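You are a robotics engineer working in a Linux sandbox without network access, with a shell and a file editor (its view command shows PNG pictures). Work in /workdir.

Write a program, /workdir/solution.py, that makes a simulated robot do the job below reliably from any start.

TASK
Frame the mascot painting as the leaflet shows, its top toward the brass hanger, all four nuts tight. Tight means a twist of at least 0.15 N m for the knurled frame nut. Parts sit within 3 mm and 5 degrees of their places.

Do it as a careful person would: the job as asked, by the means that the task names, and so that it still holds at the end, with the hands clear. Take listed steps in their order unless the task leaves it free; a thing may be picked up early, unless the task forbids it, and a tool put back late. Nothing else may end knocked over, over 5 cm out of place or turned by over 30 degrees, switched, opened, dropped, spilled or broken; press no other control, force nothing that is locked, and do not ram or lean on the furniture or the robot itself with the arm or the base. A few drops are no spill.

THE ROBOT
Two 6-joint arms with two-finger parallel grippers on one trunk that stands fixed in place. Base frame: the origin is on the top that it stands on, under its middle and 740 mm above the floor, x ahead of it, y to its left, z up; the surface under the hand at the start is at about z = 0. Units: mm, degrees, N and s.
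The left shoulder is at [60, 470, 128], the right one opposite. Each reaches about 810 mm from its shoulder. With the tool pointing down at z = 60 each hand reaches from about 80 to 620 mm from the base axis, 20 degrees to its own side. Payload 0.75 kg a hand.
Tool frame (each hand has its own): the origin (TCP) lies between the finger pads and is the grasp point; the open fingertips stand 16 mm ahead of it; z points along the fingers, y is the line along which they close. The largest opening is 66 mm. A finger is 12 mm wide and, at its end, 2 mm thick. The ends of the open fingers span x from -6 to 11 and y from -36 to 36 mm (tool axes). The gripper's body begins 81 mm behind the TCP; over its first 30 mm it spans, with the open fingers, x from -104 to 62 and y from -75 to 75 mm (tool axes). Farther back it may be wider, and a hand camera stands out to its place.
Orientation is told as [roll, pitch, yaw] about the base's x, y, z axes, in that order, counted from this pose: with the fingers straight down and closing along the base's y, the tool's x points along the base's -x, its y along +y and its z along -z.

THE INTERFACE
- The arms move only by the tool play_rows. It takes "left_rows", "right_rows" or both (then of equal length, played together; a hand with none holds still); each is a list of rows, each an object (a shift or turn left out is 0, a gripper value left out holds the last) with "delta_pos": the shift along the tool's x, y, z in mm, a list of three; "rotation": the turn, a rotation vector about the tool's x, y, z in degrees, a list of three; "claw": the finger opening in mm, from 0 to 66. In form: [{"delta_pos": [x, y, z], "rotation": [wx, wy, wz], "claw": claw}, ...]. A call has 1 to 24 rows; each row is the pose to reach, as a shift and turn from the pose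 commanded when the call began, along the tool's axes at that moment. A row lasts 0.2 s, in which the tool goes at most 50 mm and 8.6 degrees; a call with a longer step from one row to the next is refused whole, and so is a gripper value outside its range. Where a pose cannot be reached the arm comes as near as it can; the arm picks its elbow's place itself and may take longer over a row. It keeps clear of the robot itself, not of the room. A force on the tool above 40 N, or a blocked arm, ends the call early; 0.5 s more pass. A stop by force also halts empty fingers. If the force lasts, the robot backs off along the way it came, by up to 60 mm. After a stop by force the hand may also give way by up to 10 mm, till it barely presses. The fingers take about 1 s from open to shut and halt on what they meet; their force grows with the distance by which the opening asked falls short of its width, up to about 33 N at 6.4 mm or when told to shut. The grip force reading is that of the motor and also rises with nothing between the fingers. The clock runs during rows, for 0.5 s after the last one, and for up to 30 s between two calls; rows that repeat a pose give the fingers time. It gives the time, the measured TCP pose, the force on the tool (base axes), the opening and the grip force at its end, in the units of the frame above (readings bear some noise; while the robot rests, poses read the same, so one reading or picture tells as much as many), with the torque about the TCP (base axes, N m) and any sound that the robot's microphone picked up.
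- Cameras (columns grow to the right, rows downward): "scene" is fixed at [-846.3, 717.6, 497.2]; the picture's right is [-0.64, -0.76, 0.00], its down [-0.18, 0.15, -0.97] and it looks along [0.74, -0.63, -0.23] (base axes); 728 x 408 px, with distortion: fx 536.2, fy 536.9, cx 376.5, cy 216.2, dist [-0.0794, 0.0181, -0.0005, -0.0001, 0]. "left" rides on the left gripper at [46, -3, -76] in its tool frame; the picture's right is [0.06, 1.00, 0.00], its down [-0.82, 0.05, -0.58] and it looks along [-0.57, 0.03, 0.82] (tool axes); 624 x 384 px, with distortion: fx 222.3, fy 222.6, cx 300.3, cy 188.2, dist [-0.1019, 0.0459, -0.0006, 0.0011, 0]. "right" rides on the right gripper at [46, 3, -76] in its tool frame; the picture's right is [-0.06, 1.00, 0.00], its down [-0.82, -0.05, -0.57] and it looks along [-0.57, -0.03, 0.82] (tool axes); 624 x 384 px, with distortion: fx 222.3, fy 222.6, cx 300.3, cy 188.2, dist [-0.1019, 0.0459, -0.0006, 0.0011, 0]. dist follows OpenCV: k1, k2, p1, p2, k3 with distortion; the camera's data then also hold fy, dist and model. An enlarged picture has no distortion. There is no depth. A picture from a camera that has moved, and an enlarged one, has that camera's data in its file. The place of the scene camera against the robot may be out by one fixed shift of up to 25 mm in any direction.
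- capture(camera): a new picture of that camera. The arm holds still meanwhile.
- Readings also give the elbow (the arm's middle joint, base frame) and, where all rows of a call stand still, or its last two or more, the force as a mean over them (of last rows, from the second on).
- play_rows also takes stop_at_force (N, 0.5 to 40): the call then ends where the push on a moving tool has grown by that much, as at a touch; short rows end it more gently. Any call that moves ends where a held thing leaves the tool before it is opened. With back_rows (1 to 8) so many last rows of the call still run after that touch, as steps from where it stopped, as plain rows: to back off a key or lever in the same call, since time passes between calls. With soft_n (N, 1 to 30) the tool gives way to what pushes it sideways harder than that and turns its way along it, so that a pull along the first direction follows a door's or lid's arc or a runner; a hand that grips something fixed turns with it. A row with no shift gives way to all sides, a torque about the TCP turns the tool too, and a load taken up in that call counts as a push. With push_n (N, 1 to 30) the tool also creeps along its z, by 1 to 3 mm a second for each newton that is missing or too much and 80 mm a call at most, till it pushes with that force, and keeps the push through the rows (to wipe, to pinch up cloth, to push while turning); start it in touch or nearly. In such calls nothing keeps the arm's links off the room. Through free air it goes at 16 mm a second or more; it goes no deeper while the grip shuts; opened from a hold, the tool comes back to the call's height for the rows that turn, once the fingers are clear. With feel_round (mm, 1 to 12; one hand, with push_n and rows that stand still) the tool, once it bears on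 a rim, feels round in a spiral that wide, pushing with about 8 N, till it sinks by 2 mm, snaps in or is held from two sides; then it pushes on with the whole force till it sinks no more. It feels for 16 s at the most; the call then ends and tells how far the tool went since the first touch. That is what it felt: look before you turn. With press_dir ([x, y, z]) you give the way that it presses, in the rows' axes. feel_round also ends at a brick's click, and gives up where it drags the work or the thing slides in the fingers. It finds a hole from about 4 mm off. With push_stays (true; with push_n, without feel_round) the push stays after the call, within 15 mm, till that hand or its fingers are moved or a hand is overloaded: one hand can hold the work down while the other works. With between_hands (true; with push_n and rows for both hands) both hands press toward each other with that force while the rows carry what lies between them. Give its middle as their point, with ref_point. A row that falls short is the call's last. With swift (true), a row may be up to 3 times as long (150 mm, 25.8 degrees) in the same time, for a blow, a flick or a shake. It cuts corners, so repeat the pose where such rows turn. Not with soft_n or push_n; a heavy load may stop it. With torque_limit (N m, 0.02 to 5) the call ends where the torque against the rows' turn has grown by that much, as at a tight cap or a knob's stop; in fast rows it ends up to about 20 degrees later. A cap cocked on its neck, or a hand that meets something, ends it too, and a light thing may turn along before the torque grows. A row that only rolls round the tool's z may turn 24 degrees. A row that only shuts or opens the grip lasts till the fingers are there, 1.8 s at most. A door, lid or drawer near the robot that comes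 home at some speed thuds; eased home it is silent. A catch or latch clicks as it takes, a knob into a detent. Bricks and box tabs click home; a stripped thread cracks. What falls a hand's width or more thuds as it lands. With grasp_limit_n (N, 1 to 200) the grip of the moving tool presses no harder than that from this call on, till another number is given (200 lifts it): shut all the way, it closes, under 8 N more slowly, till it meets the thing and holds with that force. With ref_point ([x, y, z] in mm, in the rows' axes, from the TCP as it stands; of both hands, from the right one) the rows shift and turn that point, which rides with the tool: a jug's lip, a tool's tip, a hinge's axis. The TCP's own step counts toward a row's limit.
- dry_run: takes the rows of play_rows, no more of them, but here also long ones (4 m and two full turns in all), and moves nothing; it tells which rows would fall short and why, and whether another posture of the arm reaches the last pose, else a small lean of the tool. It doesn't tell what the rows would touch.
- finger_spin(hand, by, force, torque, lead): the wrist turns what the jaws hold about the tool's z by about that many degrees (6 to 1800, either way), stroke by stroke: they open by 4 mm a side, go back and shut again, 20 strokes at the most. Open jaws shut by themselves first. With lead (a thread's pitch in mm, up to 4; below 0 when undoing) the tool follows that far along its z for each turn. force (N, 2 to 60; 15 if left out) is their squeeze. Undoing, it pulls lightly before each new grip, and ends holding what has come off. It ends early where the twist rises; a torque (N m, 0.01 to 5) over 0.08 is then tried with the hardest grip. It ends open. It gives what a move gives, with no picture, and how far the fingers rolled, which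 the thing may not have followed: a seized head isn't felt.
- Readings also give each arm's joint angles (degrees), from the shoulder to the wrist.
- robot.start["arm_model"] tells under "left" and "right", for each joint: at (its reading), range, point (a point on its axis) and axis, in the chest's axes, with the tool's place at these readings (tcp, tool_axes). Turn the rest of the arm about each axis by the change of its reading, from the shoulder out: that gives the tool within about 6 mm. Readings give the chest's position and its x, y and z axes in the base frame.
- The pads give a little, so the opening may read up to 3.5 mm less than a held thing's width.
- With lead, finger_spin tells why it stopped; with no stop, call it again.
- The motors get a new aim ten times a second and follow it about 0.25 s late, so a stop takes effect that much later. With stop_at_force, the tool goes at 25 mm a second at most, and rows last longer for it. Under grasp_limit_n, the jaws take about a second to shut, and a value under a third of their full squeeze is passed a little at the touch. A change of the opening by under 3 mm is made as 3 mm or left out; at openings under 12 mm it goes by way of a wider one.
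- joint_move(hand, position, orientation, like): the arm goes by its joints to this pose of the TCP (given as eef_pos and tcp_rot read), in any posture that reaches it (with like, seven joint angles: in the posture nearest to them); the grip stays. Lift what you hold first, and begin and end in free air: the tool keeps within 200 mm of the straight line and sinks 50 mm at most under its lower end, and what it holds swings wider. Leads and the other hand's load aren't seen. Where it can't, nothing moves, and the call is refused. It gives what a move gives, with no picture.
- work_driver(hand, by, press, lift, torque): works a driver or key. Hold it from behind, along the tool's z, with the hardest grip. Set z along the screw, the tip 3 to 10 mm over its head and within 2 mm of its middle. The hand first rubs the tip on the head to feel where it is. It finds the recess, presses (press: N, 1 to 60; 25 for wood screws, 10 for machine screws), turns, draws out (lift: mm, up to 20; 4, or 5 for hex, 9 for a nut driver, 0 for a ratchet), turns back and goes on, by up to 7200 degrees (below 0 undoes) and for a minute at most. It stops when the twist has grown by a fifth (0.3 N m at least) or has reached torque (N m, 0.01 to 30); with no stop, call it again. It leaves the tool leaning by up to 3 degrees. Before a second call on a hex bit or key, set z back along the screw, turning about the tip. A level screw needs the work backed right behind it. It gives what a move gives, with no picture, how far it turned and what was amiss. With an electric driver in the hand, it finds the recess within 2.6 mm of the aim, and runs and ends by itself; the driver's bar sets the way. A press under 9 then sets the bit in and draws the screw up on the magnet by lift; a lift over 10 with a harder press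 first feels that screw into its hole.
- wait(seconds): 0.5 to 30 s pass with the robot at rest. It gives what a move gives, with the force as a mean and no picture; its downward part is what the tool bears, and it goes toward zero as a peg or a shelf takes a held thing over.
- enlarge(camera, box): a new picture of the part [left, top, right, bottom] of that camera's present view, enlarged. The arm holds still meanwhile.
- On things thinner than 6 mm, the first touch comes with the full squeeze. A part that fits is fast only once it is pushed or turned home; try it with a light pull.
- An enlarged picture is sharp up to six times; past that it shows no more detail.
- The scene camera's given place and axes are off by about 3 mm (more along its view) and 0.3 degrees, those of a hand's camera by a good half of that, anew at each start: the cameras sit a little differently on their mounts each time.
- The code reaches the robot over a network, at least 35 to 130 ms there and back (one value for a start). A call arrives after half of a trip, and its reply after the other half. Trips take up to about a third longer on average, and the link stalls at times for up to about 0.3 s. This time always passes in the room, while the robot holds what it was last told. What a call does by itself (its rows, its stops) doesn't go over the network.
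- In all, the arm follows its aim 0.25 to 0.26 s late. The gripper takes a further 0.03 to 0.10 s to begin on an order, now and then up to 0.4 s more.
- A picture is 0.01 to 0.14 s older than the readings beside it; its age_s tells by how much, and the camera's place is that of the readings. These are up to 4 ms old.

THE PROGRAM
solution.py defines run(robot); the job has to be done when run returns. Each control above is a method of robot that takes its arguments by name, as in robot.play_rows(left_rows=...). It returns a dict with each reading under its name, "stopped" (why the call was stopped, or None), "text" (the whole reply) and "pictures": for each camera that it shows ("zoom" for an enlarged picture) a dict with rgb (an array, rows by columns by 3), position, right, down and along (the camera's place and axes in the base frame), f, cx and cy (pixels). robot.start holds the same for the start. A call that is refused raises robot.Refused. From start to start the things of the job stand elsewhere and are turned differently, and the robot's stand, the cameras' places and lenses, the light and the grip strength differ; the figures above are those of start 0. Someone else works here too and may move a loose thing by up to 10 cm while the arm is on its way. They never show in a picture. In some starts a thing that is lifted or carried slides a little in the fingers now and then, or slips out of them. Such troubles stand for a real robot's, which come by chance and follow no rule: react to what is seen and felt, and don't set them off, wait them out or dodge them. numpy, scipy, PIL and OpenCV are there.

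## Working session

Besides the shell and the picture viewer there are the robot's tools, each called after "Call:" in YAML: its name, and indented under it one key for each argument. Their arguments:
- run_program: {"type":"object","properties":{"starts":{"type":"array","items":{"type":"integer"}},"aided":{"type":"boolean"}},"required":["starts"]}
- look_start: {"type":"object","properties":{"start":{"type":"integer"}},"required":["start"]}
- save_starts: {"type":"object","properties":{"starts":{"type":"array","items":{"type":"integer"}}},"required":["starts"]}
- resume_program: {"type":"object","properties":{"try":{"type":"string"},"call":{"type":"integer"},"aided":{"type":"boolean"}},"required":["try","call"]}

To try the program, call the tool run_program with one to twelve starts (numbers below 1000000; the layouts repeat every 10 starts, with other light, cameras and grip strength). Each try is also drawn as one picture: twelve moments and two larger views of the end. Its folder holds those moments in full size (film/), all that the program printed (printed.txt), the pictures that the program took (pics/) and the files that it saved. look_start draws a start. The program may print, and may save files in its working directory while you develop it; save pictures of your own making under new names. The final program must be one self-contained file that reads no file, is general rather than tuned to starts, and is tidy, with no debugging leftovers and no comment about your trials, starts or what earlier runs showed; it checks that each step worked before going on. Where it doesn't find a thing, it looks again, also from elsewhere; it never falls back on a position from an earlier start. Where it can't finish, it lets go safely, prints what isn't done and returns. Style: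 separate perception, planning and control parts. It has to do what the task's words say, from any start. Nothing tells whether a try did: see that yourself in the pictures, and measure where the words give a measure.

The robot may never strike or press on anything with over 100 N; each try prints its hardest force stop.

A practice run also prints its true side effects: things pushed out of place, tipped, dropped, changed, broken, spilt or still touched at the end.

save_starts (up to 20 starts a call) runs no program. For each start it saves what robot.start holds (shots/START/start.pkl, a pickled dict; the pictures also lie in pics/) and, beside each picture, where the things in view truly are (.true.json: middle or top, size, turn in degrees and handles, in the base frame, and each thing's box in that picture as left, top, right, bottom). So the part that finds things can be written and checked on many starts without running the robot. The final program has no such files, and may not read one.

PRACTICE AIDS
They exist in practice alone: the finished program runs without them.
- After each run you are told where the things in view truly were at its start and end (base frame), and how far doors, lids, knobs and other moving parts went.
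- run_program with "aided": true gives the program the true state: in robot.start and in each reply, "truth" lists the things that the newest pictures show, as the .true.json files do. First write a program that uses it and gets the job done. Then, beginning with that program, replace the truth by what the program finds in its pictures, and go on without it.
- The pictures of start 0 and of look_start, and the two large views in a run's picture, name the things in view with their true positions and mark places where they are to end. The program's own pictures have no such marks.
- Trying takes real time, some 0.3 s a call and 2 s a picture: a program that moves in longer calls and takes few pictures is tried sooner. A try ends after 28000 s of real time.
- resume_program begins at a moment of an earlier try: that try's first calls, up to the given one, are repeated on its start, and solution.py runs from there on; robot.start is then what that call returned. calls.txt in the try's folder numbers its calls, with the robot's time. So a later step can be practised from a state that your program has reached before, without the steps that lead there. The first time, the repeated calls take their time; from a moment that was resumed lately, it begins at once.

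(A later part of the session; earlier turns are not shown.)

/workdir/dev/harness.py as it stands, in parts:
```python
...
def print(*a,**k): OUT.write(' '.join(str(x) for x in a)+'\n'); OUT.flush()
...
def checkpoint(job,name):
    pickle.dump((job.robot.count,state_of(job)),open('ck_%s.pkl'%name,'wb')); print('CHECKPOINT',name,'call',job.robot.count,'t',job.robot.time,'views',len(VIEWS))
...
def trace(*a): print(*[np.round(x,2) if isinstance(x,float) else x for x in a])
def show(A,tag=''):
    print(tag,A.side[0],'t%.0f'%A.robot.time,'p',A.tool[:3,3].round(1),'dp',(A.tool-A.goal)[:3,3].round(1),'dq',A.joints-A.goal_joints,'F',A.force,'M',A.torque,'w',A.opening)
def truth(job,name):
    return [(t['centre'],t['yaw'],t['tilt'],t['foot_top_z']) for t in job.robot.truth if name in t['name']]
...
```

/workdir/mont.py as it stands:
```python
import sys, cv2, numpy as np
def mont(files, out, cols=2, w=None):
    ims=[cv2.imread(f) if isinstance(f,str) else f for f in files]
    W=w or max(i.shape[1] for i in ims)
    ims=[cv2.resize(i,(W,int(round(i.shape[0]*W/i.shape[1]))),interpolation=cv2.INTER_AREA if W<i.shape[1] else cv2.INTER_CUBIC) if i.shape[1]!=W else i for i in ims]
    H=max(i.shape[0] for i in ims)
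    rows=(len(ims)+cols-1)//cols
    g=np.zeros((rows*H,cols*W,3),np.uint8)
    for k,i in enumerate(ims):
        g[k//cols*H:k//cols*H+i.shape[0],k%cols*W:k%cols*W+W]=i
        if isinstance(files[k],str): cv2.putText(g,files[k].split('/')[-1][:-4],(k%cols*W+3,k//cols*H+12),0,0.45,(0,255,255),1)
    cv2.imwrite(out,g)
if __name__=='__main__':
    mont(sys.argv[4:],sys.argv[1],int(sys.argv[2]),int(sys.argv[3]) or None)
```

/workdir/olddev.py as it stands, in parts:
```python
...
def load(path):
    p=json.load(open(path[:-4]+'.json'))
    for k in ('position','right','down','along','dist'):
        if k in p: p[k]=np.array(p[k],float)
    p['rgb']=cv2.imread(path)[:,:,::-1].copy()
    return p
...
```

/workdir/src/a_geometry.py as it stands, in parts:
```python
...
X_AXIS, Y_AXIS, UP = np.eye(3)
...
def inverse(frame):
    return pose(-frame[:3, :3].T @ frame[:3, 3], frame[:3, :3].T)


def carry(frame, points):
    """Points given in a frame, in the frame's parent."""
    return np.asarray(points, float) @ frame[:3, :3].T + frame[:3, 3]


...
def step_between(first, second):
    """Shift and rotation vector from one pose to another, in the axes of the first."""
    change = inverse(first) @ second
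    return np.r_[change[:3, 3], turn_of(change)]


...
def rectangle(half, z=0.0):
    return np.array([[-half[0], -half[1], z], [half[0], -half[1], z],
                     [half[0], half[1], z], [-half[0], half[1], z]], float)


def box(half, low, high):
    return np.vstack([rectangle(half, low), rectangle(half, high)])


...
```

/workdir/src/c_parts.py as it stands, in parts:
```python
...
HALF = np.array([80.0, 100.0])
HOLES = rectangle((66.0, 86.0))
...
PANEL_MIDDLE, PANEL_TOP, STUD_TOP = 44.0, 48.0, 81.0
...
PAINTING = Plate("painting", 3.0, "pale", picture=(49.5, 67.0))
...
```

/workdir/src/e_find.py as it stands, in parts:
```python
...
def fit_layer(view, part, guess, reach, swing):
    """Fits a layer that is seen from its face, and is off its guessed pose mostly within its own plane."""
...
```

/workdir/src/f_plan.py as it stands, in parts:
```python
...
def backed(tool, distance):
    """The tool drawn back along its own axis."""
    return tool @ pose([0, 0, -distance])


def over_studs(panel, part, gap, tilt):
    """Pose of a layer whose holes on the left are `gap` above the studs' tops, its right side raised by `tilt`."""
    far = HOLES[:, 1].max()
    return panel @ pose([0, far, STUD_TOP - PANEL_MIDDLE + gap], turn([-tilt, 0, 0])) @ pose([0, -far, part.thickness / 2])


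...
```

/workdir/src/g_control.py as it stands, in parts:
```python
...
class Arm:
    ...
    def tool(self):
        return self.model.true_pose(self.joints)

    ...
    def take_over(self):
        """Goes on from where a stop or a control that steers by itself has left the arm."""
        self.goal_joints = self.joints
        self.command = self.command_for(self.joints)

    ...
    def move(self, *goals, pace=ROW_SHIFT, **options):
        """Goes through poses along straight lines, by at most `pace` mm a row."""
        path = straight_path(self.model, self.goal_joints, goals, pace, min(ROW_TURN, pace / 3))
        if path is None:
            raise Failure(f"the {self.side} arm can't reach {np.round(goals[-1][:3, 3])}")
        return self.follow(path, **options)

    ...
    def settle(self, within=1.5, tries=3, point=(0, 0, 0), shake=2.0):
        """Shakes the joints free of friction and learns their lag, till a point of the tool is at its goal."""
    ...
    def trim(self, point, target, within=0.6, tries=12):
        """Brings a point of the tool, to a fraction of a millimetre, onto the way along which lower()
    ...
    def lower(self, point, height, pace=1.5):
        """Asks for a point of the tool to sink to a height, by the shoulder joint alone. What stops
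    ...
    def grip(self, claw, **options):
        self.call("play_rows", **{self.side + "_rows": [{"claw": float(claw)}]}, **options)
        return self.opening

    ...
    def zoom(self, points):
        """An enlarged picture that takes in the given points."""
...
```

```bash
cd /workdir && cat src/f_plan.py src/g_control.py
```

```text
# ======================================================================================
# Planning
# ======================================================================================

WRIST_LENGTH = 200.0
# Grips, as the tool's pose in the part's frame.
TOP_GRIP = tool_pose([HALF[0] - 12, 0, 0], -X_AXIS, Y_AXIS)
SIDE_GRIP = tool_pose([0, 12 - HALF[1], 0], Y_AXIS, -X_AXIS)
FRAME_GRIP = down_pose([0, -(HALF[1] + FRAME.window[1]) / 2, 11])
# Pose of a sheet while it goes from the left hand to the right one.
MEETING = tool_pose([200, 0, 305], -X_AXIS, [0, 1, 1])


def straight_path(model, joints, goals, shift, angle):
    """Joint readings along straight lines through the goals, in steps of at most `shift` and `angle`;
    None where the arm can't follow."""
    path, first = [], model.true_pose(joints)
    for last in goals:
        way, swing = last[:3, 3] - first[:3, 3], turn_of(last[:3, :3] @ first[:3, :3].T)
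        count = int(np.ceil(max(np.linalg.norm(way) / shift, np.linalg.norm(swing) / angle, 1e-3)))
        for part in np.arange(1, count + 1) / count:
            reached = model.joints_for(pose(first[:3, 3] + part * way, turn(part * swing) @ first[:3, :3]), joints)
            if reached is None or np.abs(reached - joints).max() > 45:
                return None
            joints = reached
            path.append(joints)
        first = last
    return path


def joint_path(model, first, last, shift, angle):
    """Joint readings on a straight line between two postures, in steps that the tool can make in a row."""
    fine = [model.read_pose(joints) for joints in np.linspace(first, last, 13)]
    steps = np.array([step_between(a, b) for a, b in zip(fine, fine[1:])])
    count = 12 * max(np.linalg.norm(steps[:, :3], axis=1).max() / shift, np.linalg.norm(steps[:, 3:], axis=1).max() / angle)
    return list(np.linspace(first, last, int(count) + 2)[1:])


def posture_for(model, goal):
    """Joint readings for a tool that points more or less down, or None."""
    reach = carry(goal, [0, 0, -WRIST_LENGTH]) - model.points[1]
    swing = np.degrees(np.arctan2(reach[1], reach[0]) - np.arctan2(-model.axes[1][0], model.axes[1][1]))
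    seed = np.array([(model.rest[0] + swing * model.axes[0][2] + 180) % 360 - 180, 10, 100, 0, 70, 0])
    tool, _, axes = model.chain(seed)
    seed[5] = np.degrees(np.arctan2(np.cross(tool[:3, 0], goal[:3, 0]) @ axes[5], tool[:3, 0] @ goal[:3, 0]))
    found = model.solve(goal, seed)
    return None if found is None else model.joints_for(goal, (found + 180) % 360 - 180)


def hand_points(opening):
    """Points all over the hand, in the tool's frame: fingers, rail, camera, housing and wrist."""
    points = []
    for z in (16, 8, 0, -10, -20, -32, -45, -55, -70):
        wide = np.interp(z, [-70, -55, -45, 16], [20, 28, 28, 6])
        thick = np.interp(z, [-45, -24, 16], [27, 21, 2])
        points += [lattice([-wide, 0, wide], side * (opening / 2 + np.array([0, thick])), z) for side in (-1, 1)]
    return np.vstack(points + [lattice([-22, 0, 22], np.linspace(-75, 75, 9), [-76, -101]), lattice([45, 62], [-12, 12], [-74, -90]),
                               lattice([-104, -85, -65, -45], [-25, 0, 25], [-95, -118, -140]),
                               lattice([-32, 0, 32], [-32, 0, 32], [-130, -160, -190, -225])])


class Room:
    """Obstacles: upright boxes and rods. The robot's own mast and the feet of its arms are always there."""

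    def __init__(self):
        self.boxes = []
        self.rods = [([0, 0, 0], [0, 0, 35], 47), ([0, 0, 35], [0, 0, 90], 35), ([0, 0, 100], [-75, 0, 600], 22)]
        for y in (-470, 470):
            self.rods.append(([60, y, 0], [60, y, 110], 62))
            for yaw in (0, 45, 90, 135):
                self.add_box(flat_pose([60, y, 0], yaw), (102, 43), 0, 14)

    def add_box(self, frame, half, low, high):
        self.boxes.append((inverse(flat_pose(np.r_[frame[:2, 3], (low + high) / 2], yaw_of(frame))), np.r_[half, (high - low) / 2]))

    def add_panel(self, panel, top):
        self.add_box(panel, RISER_HALF, 0, PANEL_TOP)
        self.add_box(panel, HALF, PANEL_TOP - PANEL.thickness, top)
        self.add_box(panel @ pose([HALF[0] + 14, 0, 0]), (14, 14), PANEL_TOP - PANEL.thickness, PANEL_TOP)
        for hole in HOLES:
            self.add_box(panel @ pose(hole), (NUT_RADIUS, NUT_RADIUS), top, STUD_TOP)

    def add_nuts(self, places):
        for place in places:
            self.rods.append((place - UP, place + UP, NUT_RADIUS + 1))

    def gaps(self, points):
        """How far each point is from the nearest obstacle."""
        gaps = [np.linalg.norm(np.maximum(np.abs(carry(frame, points)) - half, 0), axis=-1) for frame, half in self.boxes]
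        for first, last, radius in self.rods:
            way, offset = np.subtract(last, first), points - np.asarray(first)
            gaps.append(np.linalg.norm(offset - np.clip(offset @ way / (way @ way), 0, 1)[..., None] * way, axis=-1) - radius)
        return np.min(gaps, axis=0)

    def clearance(self, tools, opening):
        hand = hand_points(opening)
        return self.gaps(np.vstack([carry(tool, hand) for tool in tools])).min()


def backed(tool, distance):
    """The tool drawn back along its own axis."""
    return tool @ pose([0, 0, -distance])


def over_studs(panel, part, gap, tilt):
    """Pose of a layer whose holes on the left are `gap` above the studs' tops, its right side raised by `tilt`."""
    far = HOLES[:, 1].max()
    return panel @ pose([0, far, STUD_TOP - PANEL_MIDDLE + gap], turn([-tilt, 0, 0])) @ pose([0, -far, part.thickness / 2])


def rail_lane(panel):
    """Pose and half size of the patch of table that the hand's rail comes down on when it lays a sheet."""
    return panel @ pose([0, SIDE_GRIP[1, 3] - 88, 0]), (30, 18)


def frame_grips(model, room, frame, opening=46.0):
    """Ways to take the lying frame by a short bar, the best first, as (tool pose, frame's pose)."""
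    options = []
    for turned in (frame, frame @ flat_pose([0, 0, 0], 180)):
        tool = turned @ FRAME_GRIP
        if all(posture_for(model, backed(tool, height)) is not None for height in (0, 130)):
            gap = room.clearance([tool, backed(tool, 30), backed(tool, 60)], opening)
            options.append((min(gap, 12) - abs(yaw_of(turned)) / 100, gap, tool, turned))
    return [option[2:] for option in sorted(options, key=lambda option: -option[0]) if option[1] > 2]


def free_places(views, room, shape, near, margin):
    """Places at which the points of `shape` lie on bare table and clear of all obstacles, the nearest first."""
    offsets = lattice(np.arange(-200, 201, 8), np.arange(-200, 201, 8), 0)
    places = near + offsets[np.argsort(np.linalg.norm(offsets, axis=1))]
    points = places[:, None] + shape
    bare = np.zeros(points.shape[:2], bool)
    for view in views:
        ground = np.maximum(view.mask("table"), view.mask("red"))
        ground = cv2.morphologyEx(ground, cv2.MORPH_CLOSE, np.ones((9, 9), np.uint8)) * view.clear
        bare |= read_pixels(ground, view.project(points * [1, 1, 0])) > 0.5
    return places[(bare.mean(1) > 0.93) & (room.gaps(points).min(1) > margin)]


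# ======================================================================================
# Control: one arm
# ======================================================================================

ROW_SHIFT, ROW_TURN, CALL_ROWS = 38.0, 6.5, 24
WIDE_OPEN = 66.0
# How far each joint lags before friction lets it go; the signs keep a shake of all joints small at the tool.
STICK = np.array([0.4, 0.8, -0.65, 0.45, 0.35, 0.5])
DRAG = np.array([0.3, 0.65, 0.55, 0.15, 0.2, 0.33])
SAG = np.array([0.16, 0.2, 0.8, 0.3])


class Arm:
    """Moves one arm. Poses are true ones, as far as its model knows."""

    def __init__(self, robot, side):
        self.robot, self.side = robot, side
        self.model = ArmModel(robot.start, side)
        self.partner = None
        self.hue = TABLE_HUE
        self.lead = np.zeros(6)
        self.read(robot.start)
        self.goal_joints = self.joints
        self.command = self.command_for(self.joints)

    @property
    def tool(self):
        return self.model.true_pose(self.joints)

    @property
    def goal(self):
        return self.model.true_pose(self.goal_joints)

    def read(self, reply):
        rotation = Rotation.from_euler("xyz", reply[self.side + "_tcp_rot"], degrees=True).as_matrix() @ TOOL_DOWN
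        self.joints = self.model.refine(pose(reply[self.side + "_eef_pos"], rotation),
                                        np.array(reply[self.side + "_joint angles"])[JOINTS])
        self.opening = reply[self.side + "_grip_width"]
        self.force = np.array(reply[self.side + "_contact_force"])
        self.torque = np.array(reply[self.side + "_ft_torque"])

    def call(self, control, **arguments):
        reply = getattr(self.robot, control)(**arguments)
        self.read(reply)
        self.partner.read(reply)
        return reply

    def command_for(self, joints):
        """The pose to ask for so that the soft joints come to rest at these readings."""
        return self.model.read_pose(joints + self.lead - np.r_[0, SAG * self.model.weight_torques(joints), 0])

    def take_over(self):
        """Goes on from where a stop or a control that steers by itself has left the arm."""
        self.goal_joints = self.joints
        self.command = self.command_for(self.joints)

    def play(self, path, claw=None, **options):
        """Plays joint readings, one a row. Tells why it was stopped, or None."""
        for first in range(0, len(path), CALL_ROWS):
            part = path[first:first + CALL_ROWS]
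            commands = [self.command_for(joints) for joints in part]
            steps = [step_between(self.command, command).tolist() for command in commands]
            rows = [dict(delta_pos=six[:3], rotation=six[3:], **({} if claw is None else {"claw": float(claw)})) for six in steps]
            stopped = self.call("play_rows", **{self.side + "_rows": rows}, **options)["stopped"]
            self.goal_joints, self.command = part[-1], commands[-1]
            if stopped:
                self.take_over()
                return stopped
        return None

    def follow(self, path, **options):
        """Plays a path with each joint asked ahead by its drag, and leaves the joints slack at the end."""
        last, lean, pushed = self.goal_joints, np.zeros(6), []
        for joints in path:
            lean = np.clip(lean + (joints - last) / 0.2, -1, 1)
            pushed.append(joints + lean * DRAG)
            last = joints
        return self.play(pushed + [pushed[-1], last], **options)

    def move(self, *goals, pace=ROW_SHIFT, **options):
        """Goes through poses along straight lines, by at most `pace` mm a row."""
        path = straight_path(self.model, self.goal_joints, goals, pace, min(ROW_TURN, pace / 3))
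        if path is None:
            raise Failure(f"the {self.side} arm can't reach {np.round(goals[-1][:3, 3])}")
        return self.follow(path, **options)

    def travel(self, goal, **options):
        """Goes by the joints, through free air, to a pose that points more or less down."""
        joints = posture_for(self.model, goal)
        if joints is None:
            raise Failure(f"the {self.side} arm can't reach {np.round(goal[:3, 3])}")
        return self.follow(joint_path(self.model, self.goal_joints, joints, ROW_SHIFT, ROW_TURN), **options)

    def jump(self, joints):
        """Goes by the joints; this also tells the robot anew where it is meant to be."""
        command = self.command_for(joints)
        angles = Rotation.from_matrix(command[:3, :3] @ TOOL_DOWN).as_euler("xyz", degrees=True)
        reply = self.call("joint_move", hand=self.side, position=command[:3, 3].tolist(), orientation=angles.tolist(),
                          like=np.insert(joints, 2, 0.0).tolist())
        self.goal_joints, self.command = joints, command
        if reply["stopped"]:
            self.take_over()
        return reply["stopped"]

    def settle(self, within=1.5, tries=3, point=(0, 0, 0), shake=2.0):
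        """Shakes the joints free of friction and learns their lag, till a point of the tool is at its goal."""
        goal = self.goal_joints
        for attempt in range(tries):
            self.play([goal + STICK * size * (-1) ** k for k, size in enumerate(np.linspace(shake, 0.6, 8))] + [goal])
            self.lead = self.lead + (goal - self.joints) * (0.5 if attempt else 0.8)
            if np.linalg.norm(carry(self.tool, point) - carry(self.goal, point)) < within:
                break

    def trim(self, point, target, within=0.6, tries=12):
        """Brings a point of the tool, to a fraction of a millimetre, onto the way along which lower()
        takes it to the target. Only the first three joints move, each only while it is off."""
        height = carry(self.goal, point)[2]
        extra = np.full((2, 3), -0.08)
        for attempt in range(tries):
            slope = self.model.slope(self.joints, point)[:, :3]
            miss = target + slope[:, 1] * (height - target[2]) / slope[2, 1] - carry(self.tool, point)
            change = np.linalg.solve(slope, miss)
            sideways = np.linalg.norm((slope - np.outer(slope[:, 1], slope[2] / slope[2, 1])) * change, axis=0)
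            moving = sideways > 0.7 * within
            moving[1] = abs(miss[2] - slope[2, 2] * change[2] * moving[2]) > 1.0
            if np.linalg.norm(sideways) < within * (1 + attempt / tries) and abs(miss[2]) < 1.5:
                return True
            ways = (change > 0).astype(int), np.arange(3)
            push = np.r_[moving * np.sign(change) * (DRAG[:3] + extra[ways]), 0, 0, 0]
            first, last = self.joints, self.joints + np.r_[moving * change, 0, 0, 0]
            self.play([first + 0.8 * push, (first + last) / 2 + push, last + push, last + push, last])
            extra[ways] += moving * np.clip(0.7 * np.sign(change) * (last - self.joints)[:3], -0.15, 0.12)
        return False

    def lower(self, point, height, pace=1.5):
        """Asks for a point of the tool to sink to a height, by the shoulder joint alone. What stops
        it earlier is pressed with about a newton for each millimetre that is missing."""
        first = self.joints
        drop = height - carry(self.tool, point)[2]
        change = np.eye(6)[1] * drop / self.model.slope(first, point)[2, 1]
        parts = np.linspace(0, 1, 2 + int(abs(drop) / pace))
        return self.play([first + np.sign(change) * DRAG + part * change for part in parts])

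    def grip(self, claw, **options):
        self.call("play_rows", **{self.side + "_rows": [{"claw": float(claw)}]}, **options)
        return self.opening

    def view_of(self, picture):
        joints = self.model.refine(camera_pose(picture) @ inverse(self.model.read_mount), self.joints)
        view = View(picture, self.model.true_pose(joints) @ self.model.mount(), self.hue, self.model.mount(), self.opening)
        view.joints = joints
        return view

    def look(self):
        return self.view_of(self.robot.capture(camera=self.side)["pictures"][self.side])

    def zoom(self, points):
        """An enlarged picture that takes in the given points."""
        lens = self.model.lens
        local = carry(inverse(self.tool @ self.model.mount()), points)
        pixels = cv2.projectPoints(local, np.zeros(3), np.zeros(3), lens["matrix"], lens["dist"])[0][:, 0]
        size = np.minimum(np.max(np.ptp(pixels, axis=0) / lens["size"]), 1) * lens["size"]
        corner = np.clip((pixels.min(0) + pixels.max(0) - size) / 2, 0, lens["size"] - size)
        box = np.round(np.r_[corner, corner + size]).astype(int).tolist()
        return self.view_of(self.robot.enlarge(camera=self.side, box=box)["pictures"]["zoom"])
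```

```bash
cd /workdir && cat src/i_job.py; cat build.py dev/harness.py dev/x6.py; cat lib.py; cat last.sh
```

```text
# ======================================================================================
# Control: the job
# ======================================================================================

class Job:
    def __init__(self, robot):
        self.robot = robot
        self.left, self.right = Arm(robot, "left"), Arm(robot, "right")
        self.left.partner, self.right.partner = self.right, self.left
        self.panel = None
        self.sightings = []
        self.stand = None
        self.slots = dict(zip((PAINTING, PANE, MOUNT), SLOTS))
        self.laid = []

    def park(self, arm):
        arm.travel(down_pose([130, 270 if arm is self.left else -270, 330]), claw=WIDE_OPEN)

    def over_panel(self, frame):
        """A pose given from the point of the table under the panel's middle."""
        return shifted(self.panel, -self.panel[2, 3] * UP) @ frame

    def find_panel(self):
        for arm in (self.left, self.right):
            arm.jump(arm.joints)
            self.park(arm)
            arm.hue = table_hue(arm.look())
        score, self.panel = search_flat([self.right.look()], "panel", PANEL_TOP - 4, HALF)
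        self.right.move(down_pose(np.r_[self.panel[:2, 3] + [-30, -20], 240]))
        score, self.panel = search_flat([self.right.look()], "panel", PANEL_TOP - 4, HALF)

    def sight_panel(self, arm, tool):
        arm.move(self.over_panel(tool))
        arm.play([arm.goal_joints])
        view = arm.look()
        fit = sight_bare_panel(view, self.panel)
        self.sightings.append((arm.model, view.joints, inverse(view.camera) @ fit.frame, fit.information))
        self.panel, sizes = calibrate(self.sightings, self.panel)
        trace("sight", arm.side, round(fit.quality, 2), sizes.round(1), self.panel[:2, 3], yaw_of(self.panel))

    def calibrate_arms(self):
        for tool in (down_pose([-30, -20, 230]), down_pose([0, -60, 180], 90), down_pose([40, -30, 220], 170),
                     down_pose([0, -190, 250], 90, -25), tool_pose([30, -130, 190], [0, 1, -0.6], -X_AXIS),
                     tool_pose([-30, -130, 140], [0, 1, -0.15], -X_AXIS)):
            self.sight_panel(self.right, tool)
        self.right.move(self.over_panel(tool_pose([30, -130, 230], [0, 1, -0.6], -X_AXIS)))
        self.park(self.right)
        for tool in (down_pose([-30, 30, 240]), down_pose([0, 50, 230], -90), down_pose([40, 30, 230], -170),
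                     down_pose([50, 130, 290], -115, -20)):
            self.sight_panel(self.left, tool)
        self.park(self.left)

    # ---- what is where ----------------------------------------------------------------

    @property
    def stack_level(self):
        return PANEL_TOP + sum(part.thickness for part in self.laid)

    @property
    def uppermost(self):
        return [part for part in [PANEL] + self.laid if part.colour][-1]

    def room(self, nuts=()):
        room = Room()
        room.add_panel(self.panel, self.stack_level)
        room.add_nuts(nuts)
        return room

    def survey(self):
        """Views of the table on the right, where the frame and the nuts lie."""
        views = []
        for x in (270, 10, 130):
            self.right.travel(down_pose([x, -260, 330]), claw=WIDE_OPEN)
            views.append(self.right.look())
            hide_panel(views[-1], self.panel, self.stack_level)
        return views

    # ---- the sheets -------------------------------------------------------------------

    def find_stand(self):
        opaque = [slot for part, slot in self.slots.items() if part.colour]
        yaws = np.arange(-88, 90, 8) if self.stand is None else yaw_of(self.stand) + np.arange(-40, 41, 8)
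        self.park(self.left)
        view = self.left.look()
        hide_panel(view, self.panel, self.stack_level)
        score, self.stand = search_stand([view], opaque, (170, 260), 190, yaws)
        trace("stand", round(score, 2), self.stand[:2, 3], yaw_of(self.stand))

    def sight_sheet(self, part):
        """The pose of a sheet in the stand as the left camera sees it now, or None."""
        view = self.left.look()
        stand = fit_stand(view, self.stand, self.slots)
        trace("stand fit", view.number, round(stand.quality, 2), step_between(self.stand, stand.frame))
        if stand.quality < 0.4:
            return None
        self.stand = stand.frame
        sheet = self.stand @ in_slot(self.slots[part] + 2)
        if part.colour:
            fit = fit_standing_sheet(view, part, sheet)
            trace("sheet fit", round(fit.quality, 2), step_between(sheet, fit.frame))
            return fit.frame if fit.quality > 0.5 else None
        return sheet

    def take_sheet(self, part):
        """The left hand draws a sheet out of the stand by its top edge."""
        arm = self.left
        for _ in range(5):
            self.find_stand()
            arm.travel(self.stand @ down_pose([-50, self.slots[part] * 0.8, 250]))
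            sheet = self.sight_sheet(part)
            if sheet is None:
                continue
            arm.move(backed(sheet @ TOP_GRIP, 42))
            arm.settle(2.5, 2)
            again = self.sight_sheet(part)
            if again is None or np.linalg.norm(step_between(sheet, again) * [0, 0.5, 1, 2, 0, 0]) > 6:
                continue
            grip = sheet @ pose([0, 0, step_between(sheet, again)[2]]) @ TOP_GRIP
            arm.move(grip, pace=8, claw=30)
            show(arm, "at sheet")
            if arm.grip(0) < part.thickness / 3:
                arm.grip(30)
                arm.move(backed(grip, 70))
                continue
            arm.move(backed(grip, 30), pace=4)
            arm.move(backed(grip, 225), pace=25)
            show(arm, "lifted")
            return
        raise Failure(f"the {part.name} could not be taken from the stand")

    def hand_over(self, part):
        """The right hand takes the sheet by a short edge, so that it can lay it level."""
        left, right = self.left, self.right
        giving, taking = MEETING @ TOP_GRIP, MEETING @ SIDE_GRIP
        left.move(giving, pace=25)
        left.settle(3, 2)
        right.travel(backed(taking, 65), claw=40)
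        right.settle(3, 2)
        right.look()
        right.move(taking, pace=12)
        right.grip(0)
        show(right, "taken")
        left.grip(30)
        left.move(backed(giving, 75), pace=20)
        del self.slots[part]

    def lay_sheet(self, part):
        left, right = self.left, self.right
        left.move(self.over_panel(down_pose([10, 250, 340], -90)), claw=WIDE_OPEN)
        waiting = over_studs(self.panel, part, 14, 2) @ pose([0, -45, 0])
        right.move(shifted(waiting, [0, 20, 110]) @ SIDE_GRIP, shifted(waiting, 15 * UP) @ SIDE_GRIP, pace=30)
        right.settle(3, 2)
        left.move(self.over_panel(down_pose([0, 60, 230], -90)))
        left.settle(5, 1)
        right.move(waiting @ SIDE_GRIP, pace=10)
        view = left.zoom(carry(self.panel, box(HALF + [20, 45], 0, 50) - [0, 20, 0]))
        fit = fit_layer(view, part, right.tool @ inverse(SIDE_GRIP), 25, 16)
        trace("held", view.number, round(fit.quality, 2), step_between(right.tool @ inverse(SIDE_GRIP), fit.frame))
        self.held = inverse(right.tool) @ fit.frame
        if part.colour:
            view.hide(carry(fit.frame, box(HALF + 3, -2, 2)))
        stack = fit_stack(view, self.panel, self.uppermost)
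        trace("stack", round(stack.quality, 2), step_between(self.panel, stack.frame))
        close = left.zoom(carry(stack.frame, HOLES[2:] * [1.3, 1, 1] + [0, 0, 30]))
        close.hide(carry(fit.frame, box(HALF + 3, -2, 2)))
        studs = fit_studs([close], stack.frame, self.stack_level)
        trace("studs", round(studs.quality, 2), step_between(stack.frame, studs.frame))
        self.seen = studs.frame
import sys,glob,base64,zlib,pickle
src=''.join(open(f).read() for f in sorted(glob.glob('/workdir/src/[a-z]_*.py'))).rstrip()+'\n'
if len(sys.argv)>1:
    st=''
    if len(sys.argv)>2:
        d=open(sys.argv[2],'rb').read(); st=base64.b64encode(zlib.compress(d)).decode(); print('resume at call',pickle.loads(d)[0])
    src+='\nSTATE=%r\n'%st+open('/workdir/dev/harness.py').read()+open('/workdir/dev/%s.py'%sys.argv[1]).read()
compile(src,'solution.py','exec'); open('/workdir/solution.py','w').write(src); print(src.count('\n'),'lines')

import pickle, base64, zlib, traceback, os, time
np.set_printoptions(suppress=True,linewidth=220,precision=2)
OUT=open('out.txt','w')
def print(*a,**k): OUT.write(' '.join(str(x) for x in a)+'\n'); OUT.flush()
class Recorder:
    def __init__(s,robot,count=0):
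        s._r=robot; s.start=robot.start; s.Refused=robot.Refused; s.log=[]; s.count=count; s.truth={}; s.time=robot.start.get('time_s',0); s.last=robot.start
    def __getstate__(s): return {}
    def __setstate__(s,d): pass
    def __getattr__(s,name):
        if name.startswith('_'): raise AttributeError(name)
        def f(**kw):
            try: r=getattr(s._r,name)(**kw)
            except s.Refused as e:
                s.count+=REFUSED_COUNTS; s.log.append((name,kw,str(e))); print('REFUSED',name,str(e)[:200]); raise
            s.count+=1
            k=dict(r); k['pictures']={c:{a:b for a,b in p.items() if a!='rgb'} for c,p in r.get('pictures',{}).items()}
            s.log.append((name,kw,k)); s.time=r.get('time_s',s.time); s.last=r
            if r.get('truth'): s.truth=r['truth']
            return r
        return f
REFUSED_COUNTS=1
VIEWS=[]
_view_of=Arm.view_of
def view_of(self,picture):
    v=_view_of(self,picture); VIEWS.append(dict(side=self.side,camera=v.camera.copy(),joints=v.joints,hue=v.hue,mount=self.model.mount(),opening=self.opening,call=self.robot.count,meta={a:b for a,b in picture.items() if a!='rgb'})); v.number=len(VIEWS)-1; return v
Arm.view_of=view_of
def checkpoint(job,name):
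    pickle.dump((job.robot.count,state_of(job)),open('ck_%s.pkl'%name,'wb')); print('CHECKPOINT',name,'call',job.robot.count,'t',job.robot.time,'views',len(VIEWS))
def state_of(job):
    import io
    class P(pickle.Pickler):
        def persistent_id(s,o):
            if isinstance(o,Recorder): return 'robot'
            if isinstance(o,Plate): return 'plate:'+o.name
            if isinstance(o,type) and globals().get(o.__name__) is o and o.__module__==Arm.__module__: return 'class:'+o.__name__
    b=io.BytesIO(); P(b).dump(job); return b.getvalue()
def load_state(data,robot):
    import io
    class U(pickle.Unpickler):
        def persistent_load(s,i):
            if i=='robot': return robot
            if i.startswith('plate:'): return [p for p in (PANEL,)+LAYERS if p.name==i[6:]][0]
            return globals()[i[6:]]
    return U(io.BytesIO(data)).load()
def trace(*a): print(*[np.round(x,2) if isinstance(x,float) else x for x in a])
def show(A,tag=''):
    print(tag,A.side[0],'t%.0f'%A.robot.time,'p',A.tool[:3,3].round(1),'dp',(A.tool-A.goal)[:3,3].round(1),'dq',A.joints-A.goal_joints,'F',A.force,'M',A.torque,'w',A.opening)
def truth(job,name):
    return [(t['centre'],t['yaw'],t['tilt'],t['foot_top_z']) for t in job.robot.truth if name in t['name']]
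def run(robot):
    rec=Recorder(robot)
    try:
        if STATE:
            rec.count,data=pickle.loads(zlib.decompress(base64.b64decode(STATE))); job=load_state(data,rec)
        else: job=Job(rec)
        experiment(job)
    except Exception: print(traceback.format_exc())
    finally:
        pickle.dump((rec.start,rec.log,VIEWS),open('log.pkl','wb')); print('END t',rec.time,'calls',rec.count,'views',len(VIEWS),'cpu %.0f'%time.process_time())
def experiment(job):
    L,R=job.left,job.right
    job.find_panel(); job.calibrate_arms()
    checkpoint(job,'cal')
    job.take_sheet(PAINTING); print(truth(job,'stand'))
    job.hand_over(PAINTING); job.lay_sheet(PAINTING); print(truth(job,'mascot'),(R.tool@job.held)[:3,3],truth(job,'panel'),job.seen[:3,3])
    checkpoint(job,'wait')
import glob, pickle, sys, time
for f in sorted(glob.glob('/workdir/src/[a-h]_*.py')): exec(compile(open(f).read(),f,'exec'))
from mont import mont
np.set_printoptions(suppress=True,linewidth=220,precision=2)
def draw(view,model,frame,s=2,im=None,col=(0,0,255)):
    if im is None:
        im=np.clip(view.rgb[:,:,::-1]*(0.6+0.4*view.clear[...,None]),0,255).astype(np.uint8); im=cv2.resize(im,None,fx=s,fy=s,interpolation=cv2.INTER_CUBIC)
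    if model:
      for e,_ in model(carry(inverse(frame),view.eye)):
        for p in view.project(carry(frame,e.middle)):
            if np.abs(p).max()<3000: cv2.circle(im,tuple(np.round(((p+.5)*s-.5)*8).astype(int).tolist()),8,col,-1,cv2.LINE_AA,3)
    return im
def mkview(model,pic,q,hue=TABLE_HUE,opening=66):
    j=model.solve(camera_pose(pic)@inverse(model.read_mount),q)
    if j is None: j=q
    v=View(pic,model.true_pose(j)@model.mount(),hue,model.mount(),opening); v.joints=j; return v

def loadrun(name):
    d=glob.glob('/workdir/runs/'+name+'*')[0]
    st,log,views=pickle.load(open(d+'/log.pkl','rb'))
    files=[f for f in sorted(glob.glob(d+'/pics/*.png'),key=lambda f:int(f.split('/')[-1].split('_')[0])) if '/000_' not in f and 'scene' not in f]
    files=files[len(files)-len(views):]
    class Views:
        meta=views; dir=d
        def __len__(s): return len(views)
        def file(s,i): return files[i]
        def __getitem__(s,i):
            m=views[i]; p=dict(m['meta']); p['rgb']=cv2.imread(files[i])[:,:,::-1]
            v=View(p,m['camera'],m['hue'],m['mount'],m['opening']); v.joints=m['joints']; v.tool=m['camera']@inverse(m['mount']); v.side=m['side']; return v
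    assert len(files)==len(views),(len(files),len(views))
    return st,log,Views()
def dataset(s):
    st,log,truth=pickle.load(open(f'/workdir/runs/008_start{s}/log.pkl','rb')); caps=[e for e in log if e[0]=='cap']
    _,err,P,hue=pickle.load(open('/workdir/cal10.pkl','rb'))[s]
    M={k:ArmModel(st,k) for k in ('left','right')}
    for k in M: M[k].errors=err[k]
    return (lambda i: mkview(M[caps[i][1]],caps[i][4],caps[i][3],hue[caps[i][1]])),P,M
def masks(v):
    im=np.zeros(v.rgb.shape,np.uint8)+np.uint8([90,0,90])
    for n,c in (('table',(0,120,0)),('dark',(0,0,0)),('pale',(255,255,255)),('wood',(60,140,200)),('red',(0,0,255)),('brass',(0,255,255))): im[v.mask(n)>0]=c
    return im

def rect(v,T,hx,hy,s=3,g=10):
    a,b=np.meshgrid(np.arange(-hx,hx,1/s),np.arange(-hy,hy,1/s))
    im=read_pixels(v.rgb,v.project(carry(T,np.stack([a,b,0*a],-1))))[:,:,::-1].clip(0,255).astype(np.uint8).copy()
    if g:
        for k in range(-(hx//g)*g,hx,g): cv2.line(im,(int((k+hx)*s),int(hy*s)-4),(int((k+hx)*s),int(hy*s)+4+6*(k%50==0)),(255,0,0))
        for k in range(-(hy//g)*g,hy,g): cv2.line(im,(int(hx*s)-4,int((k+hy)*s)),(int(hx*s)+4+6*(k%50==0),int((k+hy)*s)),(255,0,0))
    return im
D=${1:+$(ls -d runs/$1* | tail -1)}; D=${D:-$(ls -d runs/* | tail -1)}; echo $D; grep -v '^\s*$' $D/out.txt | cut -c1-${W:-200} | sed 's/  */ /g' | tail -n ${N:-100}
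```

```bash
cd /workdir && sh last.sh 016_start9; ls runs/016_start9 runs/016_start9/pics | head -80; cat dev/x3.py; python3 - <<'E'
import pickle
st,log,v=pickle.load(open('runs/016_start9/log.pkl','rb'))
for t in st['truth']: print(t)
E
```

```text
runs/016_start9
sight right 0.81 [0.1] [168.6 -57.77] -5.48
sight right 0.8 [1.4 1. ] [166.09 -52.04] -3.65
sight right 0.74 [1.3 1. 0.7] [165.64 -51.2 ] -3.2
sight right 0.82 [1.1 1.3 0.6 1. ] [164.71 -52.64] -1.48
sight right 0.77 [ 1. 1.3 0.6 1. 15.5] [164.67 -52.73] -1.5
sight right 0.74 [ 1.3 0.9 0.8 1.4 17. 0.8] [164.47 -51.74] -0.46
sight left 0.77 [ 1.3 0.9 0.8 1.4 17. 0.8 0.1] [161.94 -51.01] -0.1
sight left 0.7 [ 1.3 0.9 0.8 1.4 17. 0.8 0.3 0.3] [161.29 -50.96] -0.02
sight left 0.68 [ 1.3 0.9 0.8 1.4 17. 0.8 0.5 0.4 0.8] [161.46 -50.9 ] -0.04
sight left 0.67 [ 1.3 1. 0.8 1.4 17.1 0.8 0.4 0.6 0.9 1.7] [163.33 -50.82] -0.26
CHECKPOINT cal call 42 t 64.8 views 14
stand 0.68 [206. 180.] -19.0
stand fit 15 0.74 [ 2.12 -1.09 -1.39 -0.26 -0.01 -0.68]
sheet fit 0.91 [ 0.12 -0.29 -0.3 0.12 0.01 -0. ]
stand fit 16 0.8 [-0.06 0.82 -0.32 -0.07 0.02 0.11]
sheet fit 0.91 [ 0.16 -1.51 0.03 0.09 -0. 0. ]
at sheet l t74 p [192.1 136. 152.8] dp [-0.8 -0.4 -0.1] dq [ 0.14 0.19 -0.21 -0. 0.3 -0.01] F [ 0.4 -2.8 -1. ] M [0.07 0.01 0.07] w 29.9
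lifted l t81 p [193. 138.5 379. ] dp [-0.2 1.1 1.1] dq [ 0.03 0.03 -0.29 -0.13 0.4 -0.13] F [-4. 5.9 -7.5] M [-0.06 0. -0.01] w 2.4
[([204.0, 179.0, 13.0], -109.0, 0, [0.0, 26.0])]
taken r t98 p [200.5 -62.4 366.6] dp [ 0.5 -0.2 -0.6] dq [-0.1 0.04 0.04 0.05 0.05 0.22] F [ 0.4 -0.7 0.2] M [-0.1 0. -0.08] w 2.4
held 18 0.83 [ 0.9 0.99 -0.23 -0.21 -0.44 -0.09]
stack 0.63 [ 0.39 -0.39 -2.35 -0.18 -0.33 -0.25]
studs 0.83 [ 0.17 -0.05 -0. -0. 0. 0.03]
[([163.0, -94.0, 104.0], -90.0, 2, [99.0, 109.0])] [165.46 -94.57 101.88] [([174.0, -50.0, 61.0], -90.0, 0, [40.0, 81.0])] [163.9 -51.26 41.64]
CHECKPOINT wait call 71 t 119.0 views 20
END t 119.0 calls 71 views 20 cpu 6
runs/016_start9:
calls.txt
ck_cal.pkl
ck_wait.pkl
film
film.png
log.pkl
out.txt
pics
printed.txt
solution.py

runs/016_start9/pics:
000_left.json
000_left.png
000_right.json
000_right.png
000_scene.json
000_scene.png
003_left.json
003_left.png
007_right.json
007_right.png
008_right.json
008_right.png
010_right.json
010_right.png
013_right.json
013_right.png
017_right.json
017_right.png
021_right.json
021_right.png
024_right.json
024_right.png
028_right.json
028_right.png
031_right.json
031_right.png
038_left.json
038_left.png
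042_left.json
042_left.png
046_left.json
046_left.png
050_left.json
050_left.png
054_left.json
054_left.png
056_left.json
056_left.png
060_left.json
060_left.png
072_right.json
072_right.png
088_zoom.json
088_zoom.png
089_zoom.json
089_zoom.png
def nut_model(eye):
    rim=outline(circle_edges(np.zeros(3),10.6,24),8.8,eye).moved(1.1*UP)
    return [(rim+circle_edges(NUT_HEIGHT/2*UP,3.25,12),None)]
def around(p,r): return p+r*np.vstack([np.eye(3),-np.eye(3)])
def held(R):
    v=R.zoom(around(carry(R.tool,[0,0,10]),25))
    f=fit_edges([v],nut_model,v.camera@inverse(R.model.mount())@pose([0,0,10],TOOL_DOWN),[3,3,3,1,1,.01],(4,3,2,1,.6,.5)); H=R.model.mount()@inverse(v.camera)@f.frame
    print('held',round(f.quality,2),H[:3,3],H[:3,2]); return H
def experiment(job):
    L,R=job.left,job.right
    H=held(R); tip=carry(H,[0,0,-6.5]); rot=R.goal[:3,:3]
    at=lambda d: pose(job.stud+d-rot@tip,rot)
    def rep(tag): print(tag,'tip',carry(R.tool,tip)-job.stud,'F',R.force,'M',R.torque)
    L.move(job.over_panel(down_pose([40,100,280],-90))); L.move(job.over_panel(down_pose([60,40,150],-90,-50))); L.settle()
    for d,ax in ((3,1),(3,0),(2.4,1),(-2.4,0),(-1.9,1),(1.9,0),(1.5,1),(-1.5,0),(1.1,1),(.7,0),(0,0)):
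        off=d*rot[:2,ax]; print('OFF',d,ax,off)
        R.move(at(np.r_[off,5]),pace=10); R.settle(1.5,point=tip); n=job.robot.count; ok=R.trim(tip,job.stud+np.r_[off,0]); rep('above %s %d'%(ok,job.robot.count-n))
        R.lower(tip,job.stud[2]-2.5); rep('down')
        held(R); L.zoom(around(job.stud,16))
        R.lower(tip,job.stud[2]+8); rep('up'); L.zoom(around(job.stud,16)); t=truth(job,'panel'); print(t)
        if t and t[0][0][2]>61.5: break
    R.lower(tip,job.stud[2]-2.5); rep('down'); print(R.joints)
    checkpoint(job,'on')
    for k in range(3):
        r=R.call('finger_spin',hand='right',by=360,lead=1.0,torque=.2); print('OFF',r['text'].replace('\n',' ')[:400],{k:v for k,v in r.items() if k[:4] not in('left','righ','ches','text')},R.joints); rep('spun'); L.zoom(around(job.stud,16)); print(truth(job,'nut'),truth(job,'panel'))
{'name': 'mascot painting', 'centre': [189.0, 135.0, 86.0], 'size': [200.0, 160.0, 3.0], 'yaw': -19.0, 'tilt': 89, 'foot_top_z': [6.0, 166.0]}
{'name': 'cream window mount', 'centre': [221.0, 226.0, 86.0], 'size': [200.0, 160.0, 2.0], 'yaw': -19.0, 'tilt': 89, 'foot_top_z': [6.0, 166.0]}
{'name': 'clear acrylic pane', 'centre': [205.0, 180.0, 86.0], 'size': [200.0, 160.0, 3.0], 'yaw': -19.0, 'tilt': 89, 'foot_top_z': [6.0, 166.0]}
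{'name': 'red picture frame', 'centre': [193.0, -262.0, 6.0], 'size': [200.0, 160.0, 12.0], 'yaw': -73.0, 'tilt': 0, 'foot_top_z': [0.0, 12.0]}
{'name': 'knurled frame nut', 'centre': [21.0, -136.0, 7.0], 'size': [22.0, 22.0, 13.0], 'yaw': -84.0, 'tilt': 0, 'foot_top_z': [0.0, 13.0]}
{'name': 'knurled frame nut', 'centre': [-20.0, -219.0, 7.0], 'size': [22.0, 22.0, 13.0], 'yaw': -76.0, 'tilt': 0, 'foot_top_z': [0.0, 13.0]}
{'name': 'knurled frame nut', 'centre': [-6.0, -345.0, 7.0], 'size': [22.0, 22.0, 13.0], 'yaw': -96.0, 'tilt': 0, 'foot_top_z': [0.0, 13.0]}
{'name': 'knurled frame nut', 'centre': [45.0, -305.0, 7.0], 'size': [22.0, 22.0, 13.0], 'yaw': -74.0, 'tilt': 0, 'foot_top_z': [0.0, 13.0]}
{'name': 'frame back panel', 'centre': [174.0, -50.0, 61.0], 'size': [200.0, 188.0, 41.0], 'yaw': -90.0, 'tilt': 0, 'foot_top_z': [40.0, 81.0]}
{'name': 'leaflet', 'centre': [494.0, -48.0, 133.0], 'size': [420.0, 193.0, 265.0], 'yaw': -92.0, 'tilt': 0, 'foot_top_z': [0.0, 265.0]}
{'name': 'slotted sheet stand', 'centre': [204.0, 179.0, 13.0], 'size': [140.0, 140.0, 26.0], 'yaw': -109.0, 'tilt': 0, 'foot_top_z': [0.0, 26.0]}
```

View /workdir/start0/pics/000_scene.png

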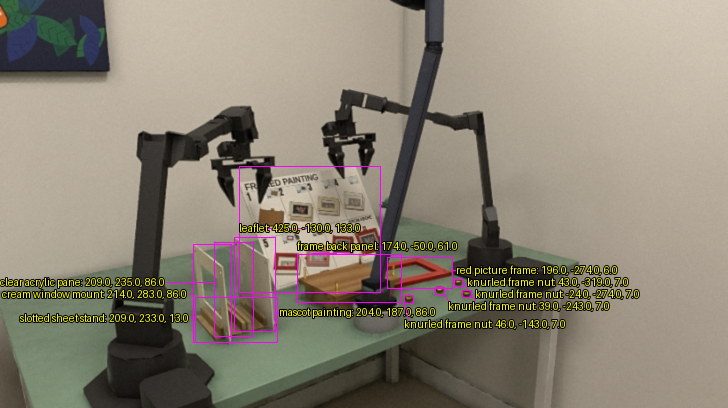

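```bash
cd /workdir && python3 mont.py m.png 2 624 runs/016_start9/pics/088_zoom.png runs/016_start9/pics/089_zoom.png runs/016_start9/pics/072_right.png $(ls runs/016_start9/film/* | tail -1); cat runs/016_start9/calls.txt | tail -5; cat runs/016_start9/printed.txt | head -20
```

```text
67 115.2 s play_rows
68 117.6 s play_rows
69 119.0 s play_rows
70 119.1 s enlarge
71 119.6 s enlarge
```

View /workdir/m.png

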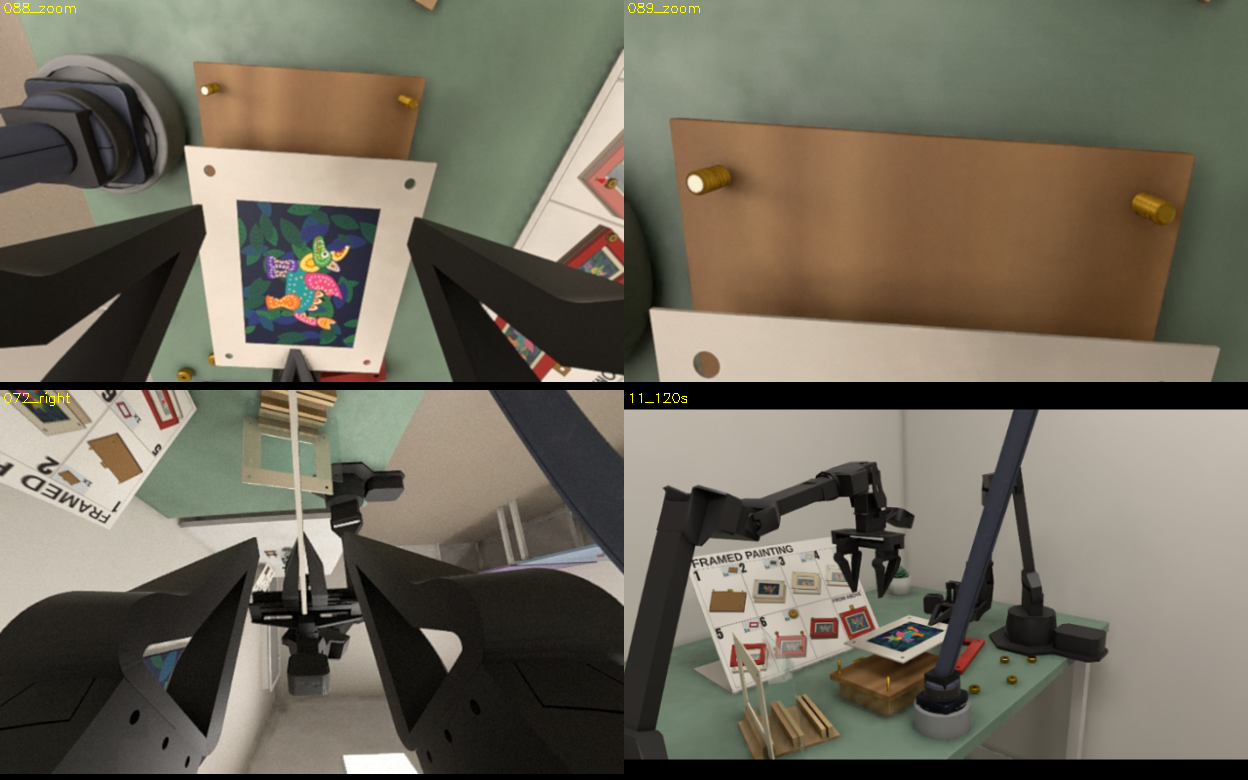

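```bash
cd /workdir && cat > dev/x7.py <<'E'
def watch(job,part,tag):
    L,R=job.left,job.right
    guess=R.tool@job.held
    v=L.zoom(carry(guess,rectangle(HALF+10)))
    f=fit_layer(v,part,guess,8,4)
    rel=carry(inverse(job.seen)@f.frame,HOLES-part.thickness/2*UP)-HOLES-(STUD_TOP-PANEL_MIDDLE)*UP
    trace(tag,v.number,round(f.quality,2),step_between(guess,f.frame),'holes',rel.round(1).tolist())
    show(R,tag)
    return f.frame
def experiment(job):
    L,R=job.left,job.right; part=PAINTING
    for k in range(2):
        R.move(over_studs(job.seen,part,10 if k==0 else 8,0.5)@inverse(job.held),pace=10)
        R.settle(1.5,1,shake=1.5)
        job.held=inverse(R.tool)@watch(job,part,'hover')
    point=carry(job.held,[0,0,-part.thickness/2]); target=carry(job.seen,(STUD_TOP-PANEL_MIDDLE)*UP)
    n=job.robot.count; print(R.trim(point,target),job.robot.count-n)
    watch(job,part,'trimmed')
    near=carry(job.held,[0,-86,-part.thickness/2])
    for d in (3,0,-5):
        R.lower(near,target[2]+d); watch(job,part,'low %d'%d); print(truth(job,'mascot'),truth(job,'panel'))
    checkpoint(job,'low')
    R.grip(13); watch(job,part,'open'); print(truth(job,'mascot'),truth(job,'panel'))
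    R.take_over()
    R.move(backed(R.tool,45),pace=6); L.zoom(carry(job.seen,box(HALF+10,0,40))); print(truth(job,'mascot'),truth(job,'panel'))
    checkpoint(job,'laid')
E
python3 build.py x7 runs/016_start9/ck_wait.pkl
```

```text
resume at call 71
1389 lines
```

Call:
resume_program:
  try: "016_start9"
  call: 71
  aided: true

```text
start 9: the program ran to its end; ended at 156 s after 29 calls; force stops 0; side effects: pf art is still touched; picture: runs/017_start9/film.png
truly, at the start (base frame, mm): mascot painting middle [189.0, 135.0, 86.0], turned -19.0 degrees; cream window mount middle [221.0, 226.0, 86.0], turned -19.0 degrees; clear acrylic pane middle [205.0, 180.0, 86.0], turned -19.0 degrees; red picture frame middle [193.0, -262.0, 6.0], turned -73.0 degrees; knurled frame nut middle [21.0, -136.0, 7.0], turned -84.0 degrees; knurled frame nut middle [-20.0, -219.0, 7.0], turned -76.0 degrees; knurled frame nut middle [-6.0, -345.0, 7.0], turned -96.0 degrees; knurled frame nut middle [45.0, -305.0, 7.0], turned -74.0 degrees; frame back panel middle [174.0, -50.0, 61.0], turned -90.0 degrees; leaflet middle [494.0, -48.0, 133.0], turned -92.0 degrees; slotted sheet stand middle [204.0, 179.0, 13.0], turned -109.0 degrees
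truly, at the end (base frame, mm): mascot painting middle [168.0, -59.0, 72.0], turned -97.0 degrees; cream window mount middle [221.0, 226.0, 86.0], turned -19.0 degrees; clear acrylic pane middle [205.0, 181.0, 86.0], turned -19.0 degrees; red picture frame middle [185.0, -266.0, 6.0], turned -70.0 degrees; knurled frame nut middle [21.0, -136.0, 7.0], turned -84.0 degrees; knurled frame nut middle [-20.0, -219.0, 7.0], turned -76.0 degrees; knurled frame nut middle [-6.0, -345.0, 7.0], turned -96.0 degrees; knurled frame nut middle [45.0, -305.0, 7.0], turned -74.0 degrees; frame back panel middle [174.0, -50.0, 61.0], turned -90.0 degrees; slotted sheet stand middle [204.0, 179.0, 13.0], turned -109.0 degrees; leaflet middle [494.0, -48.0, 133.0], turned -92.0 degrees
```

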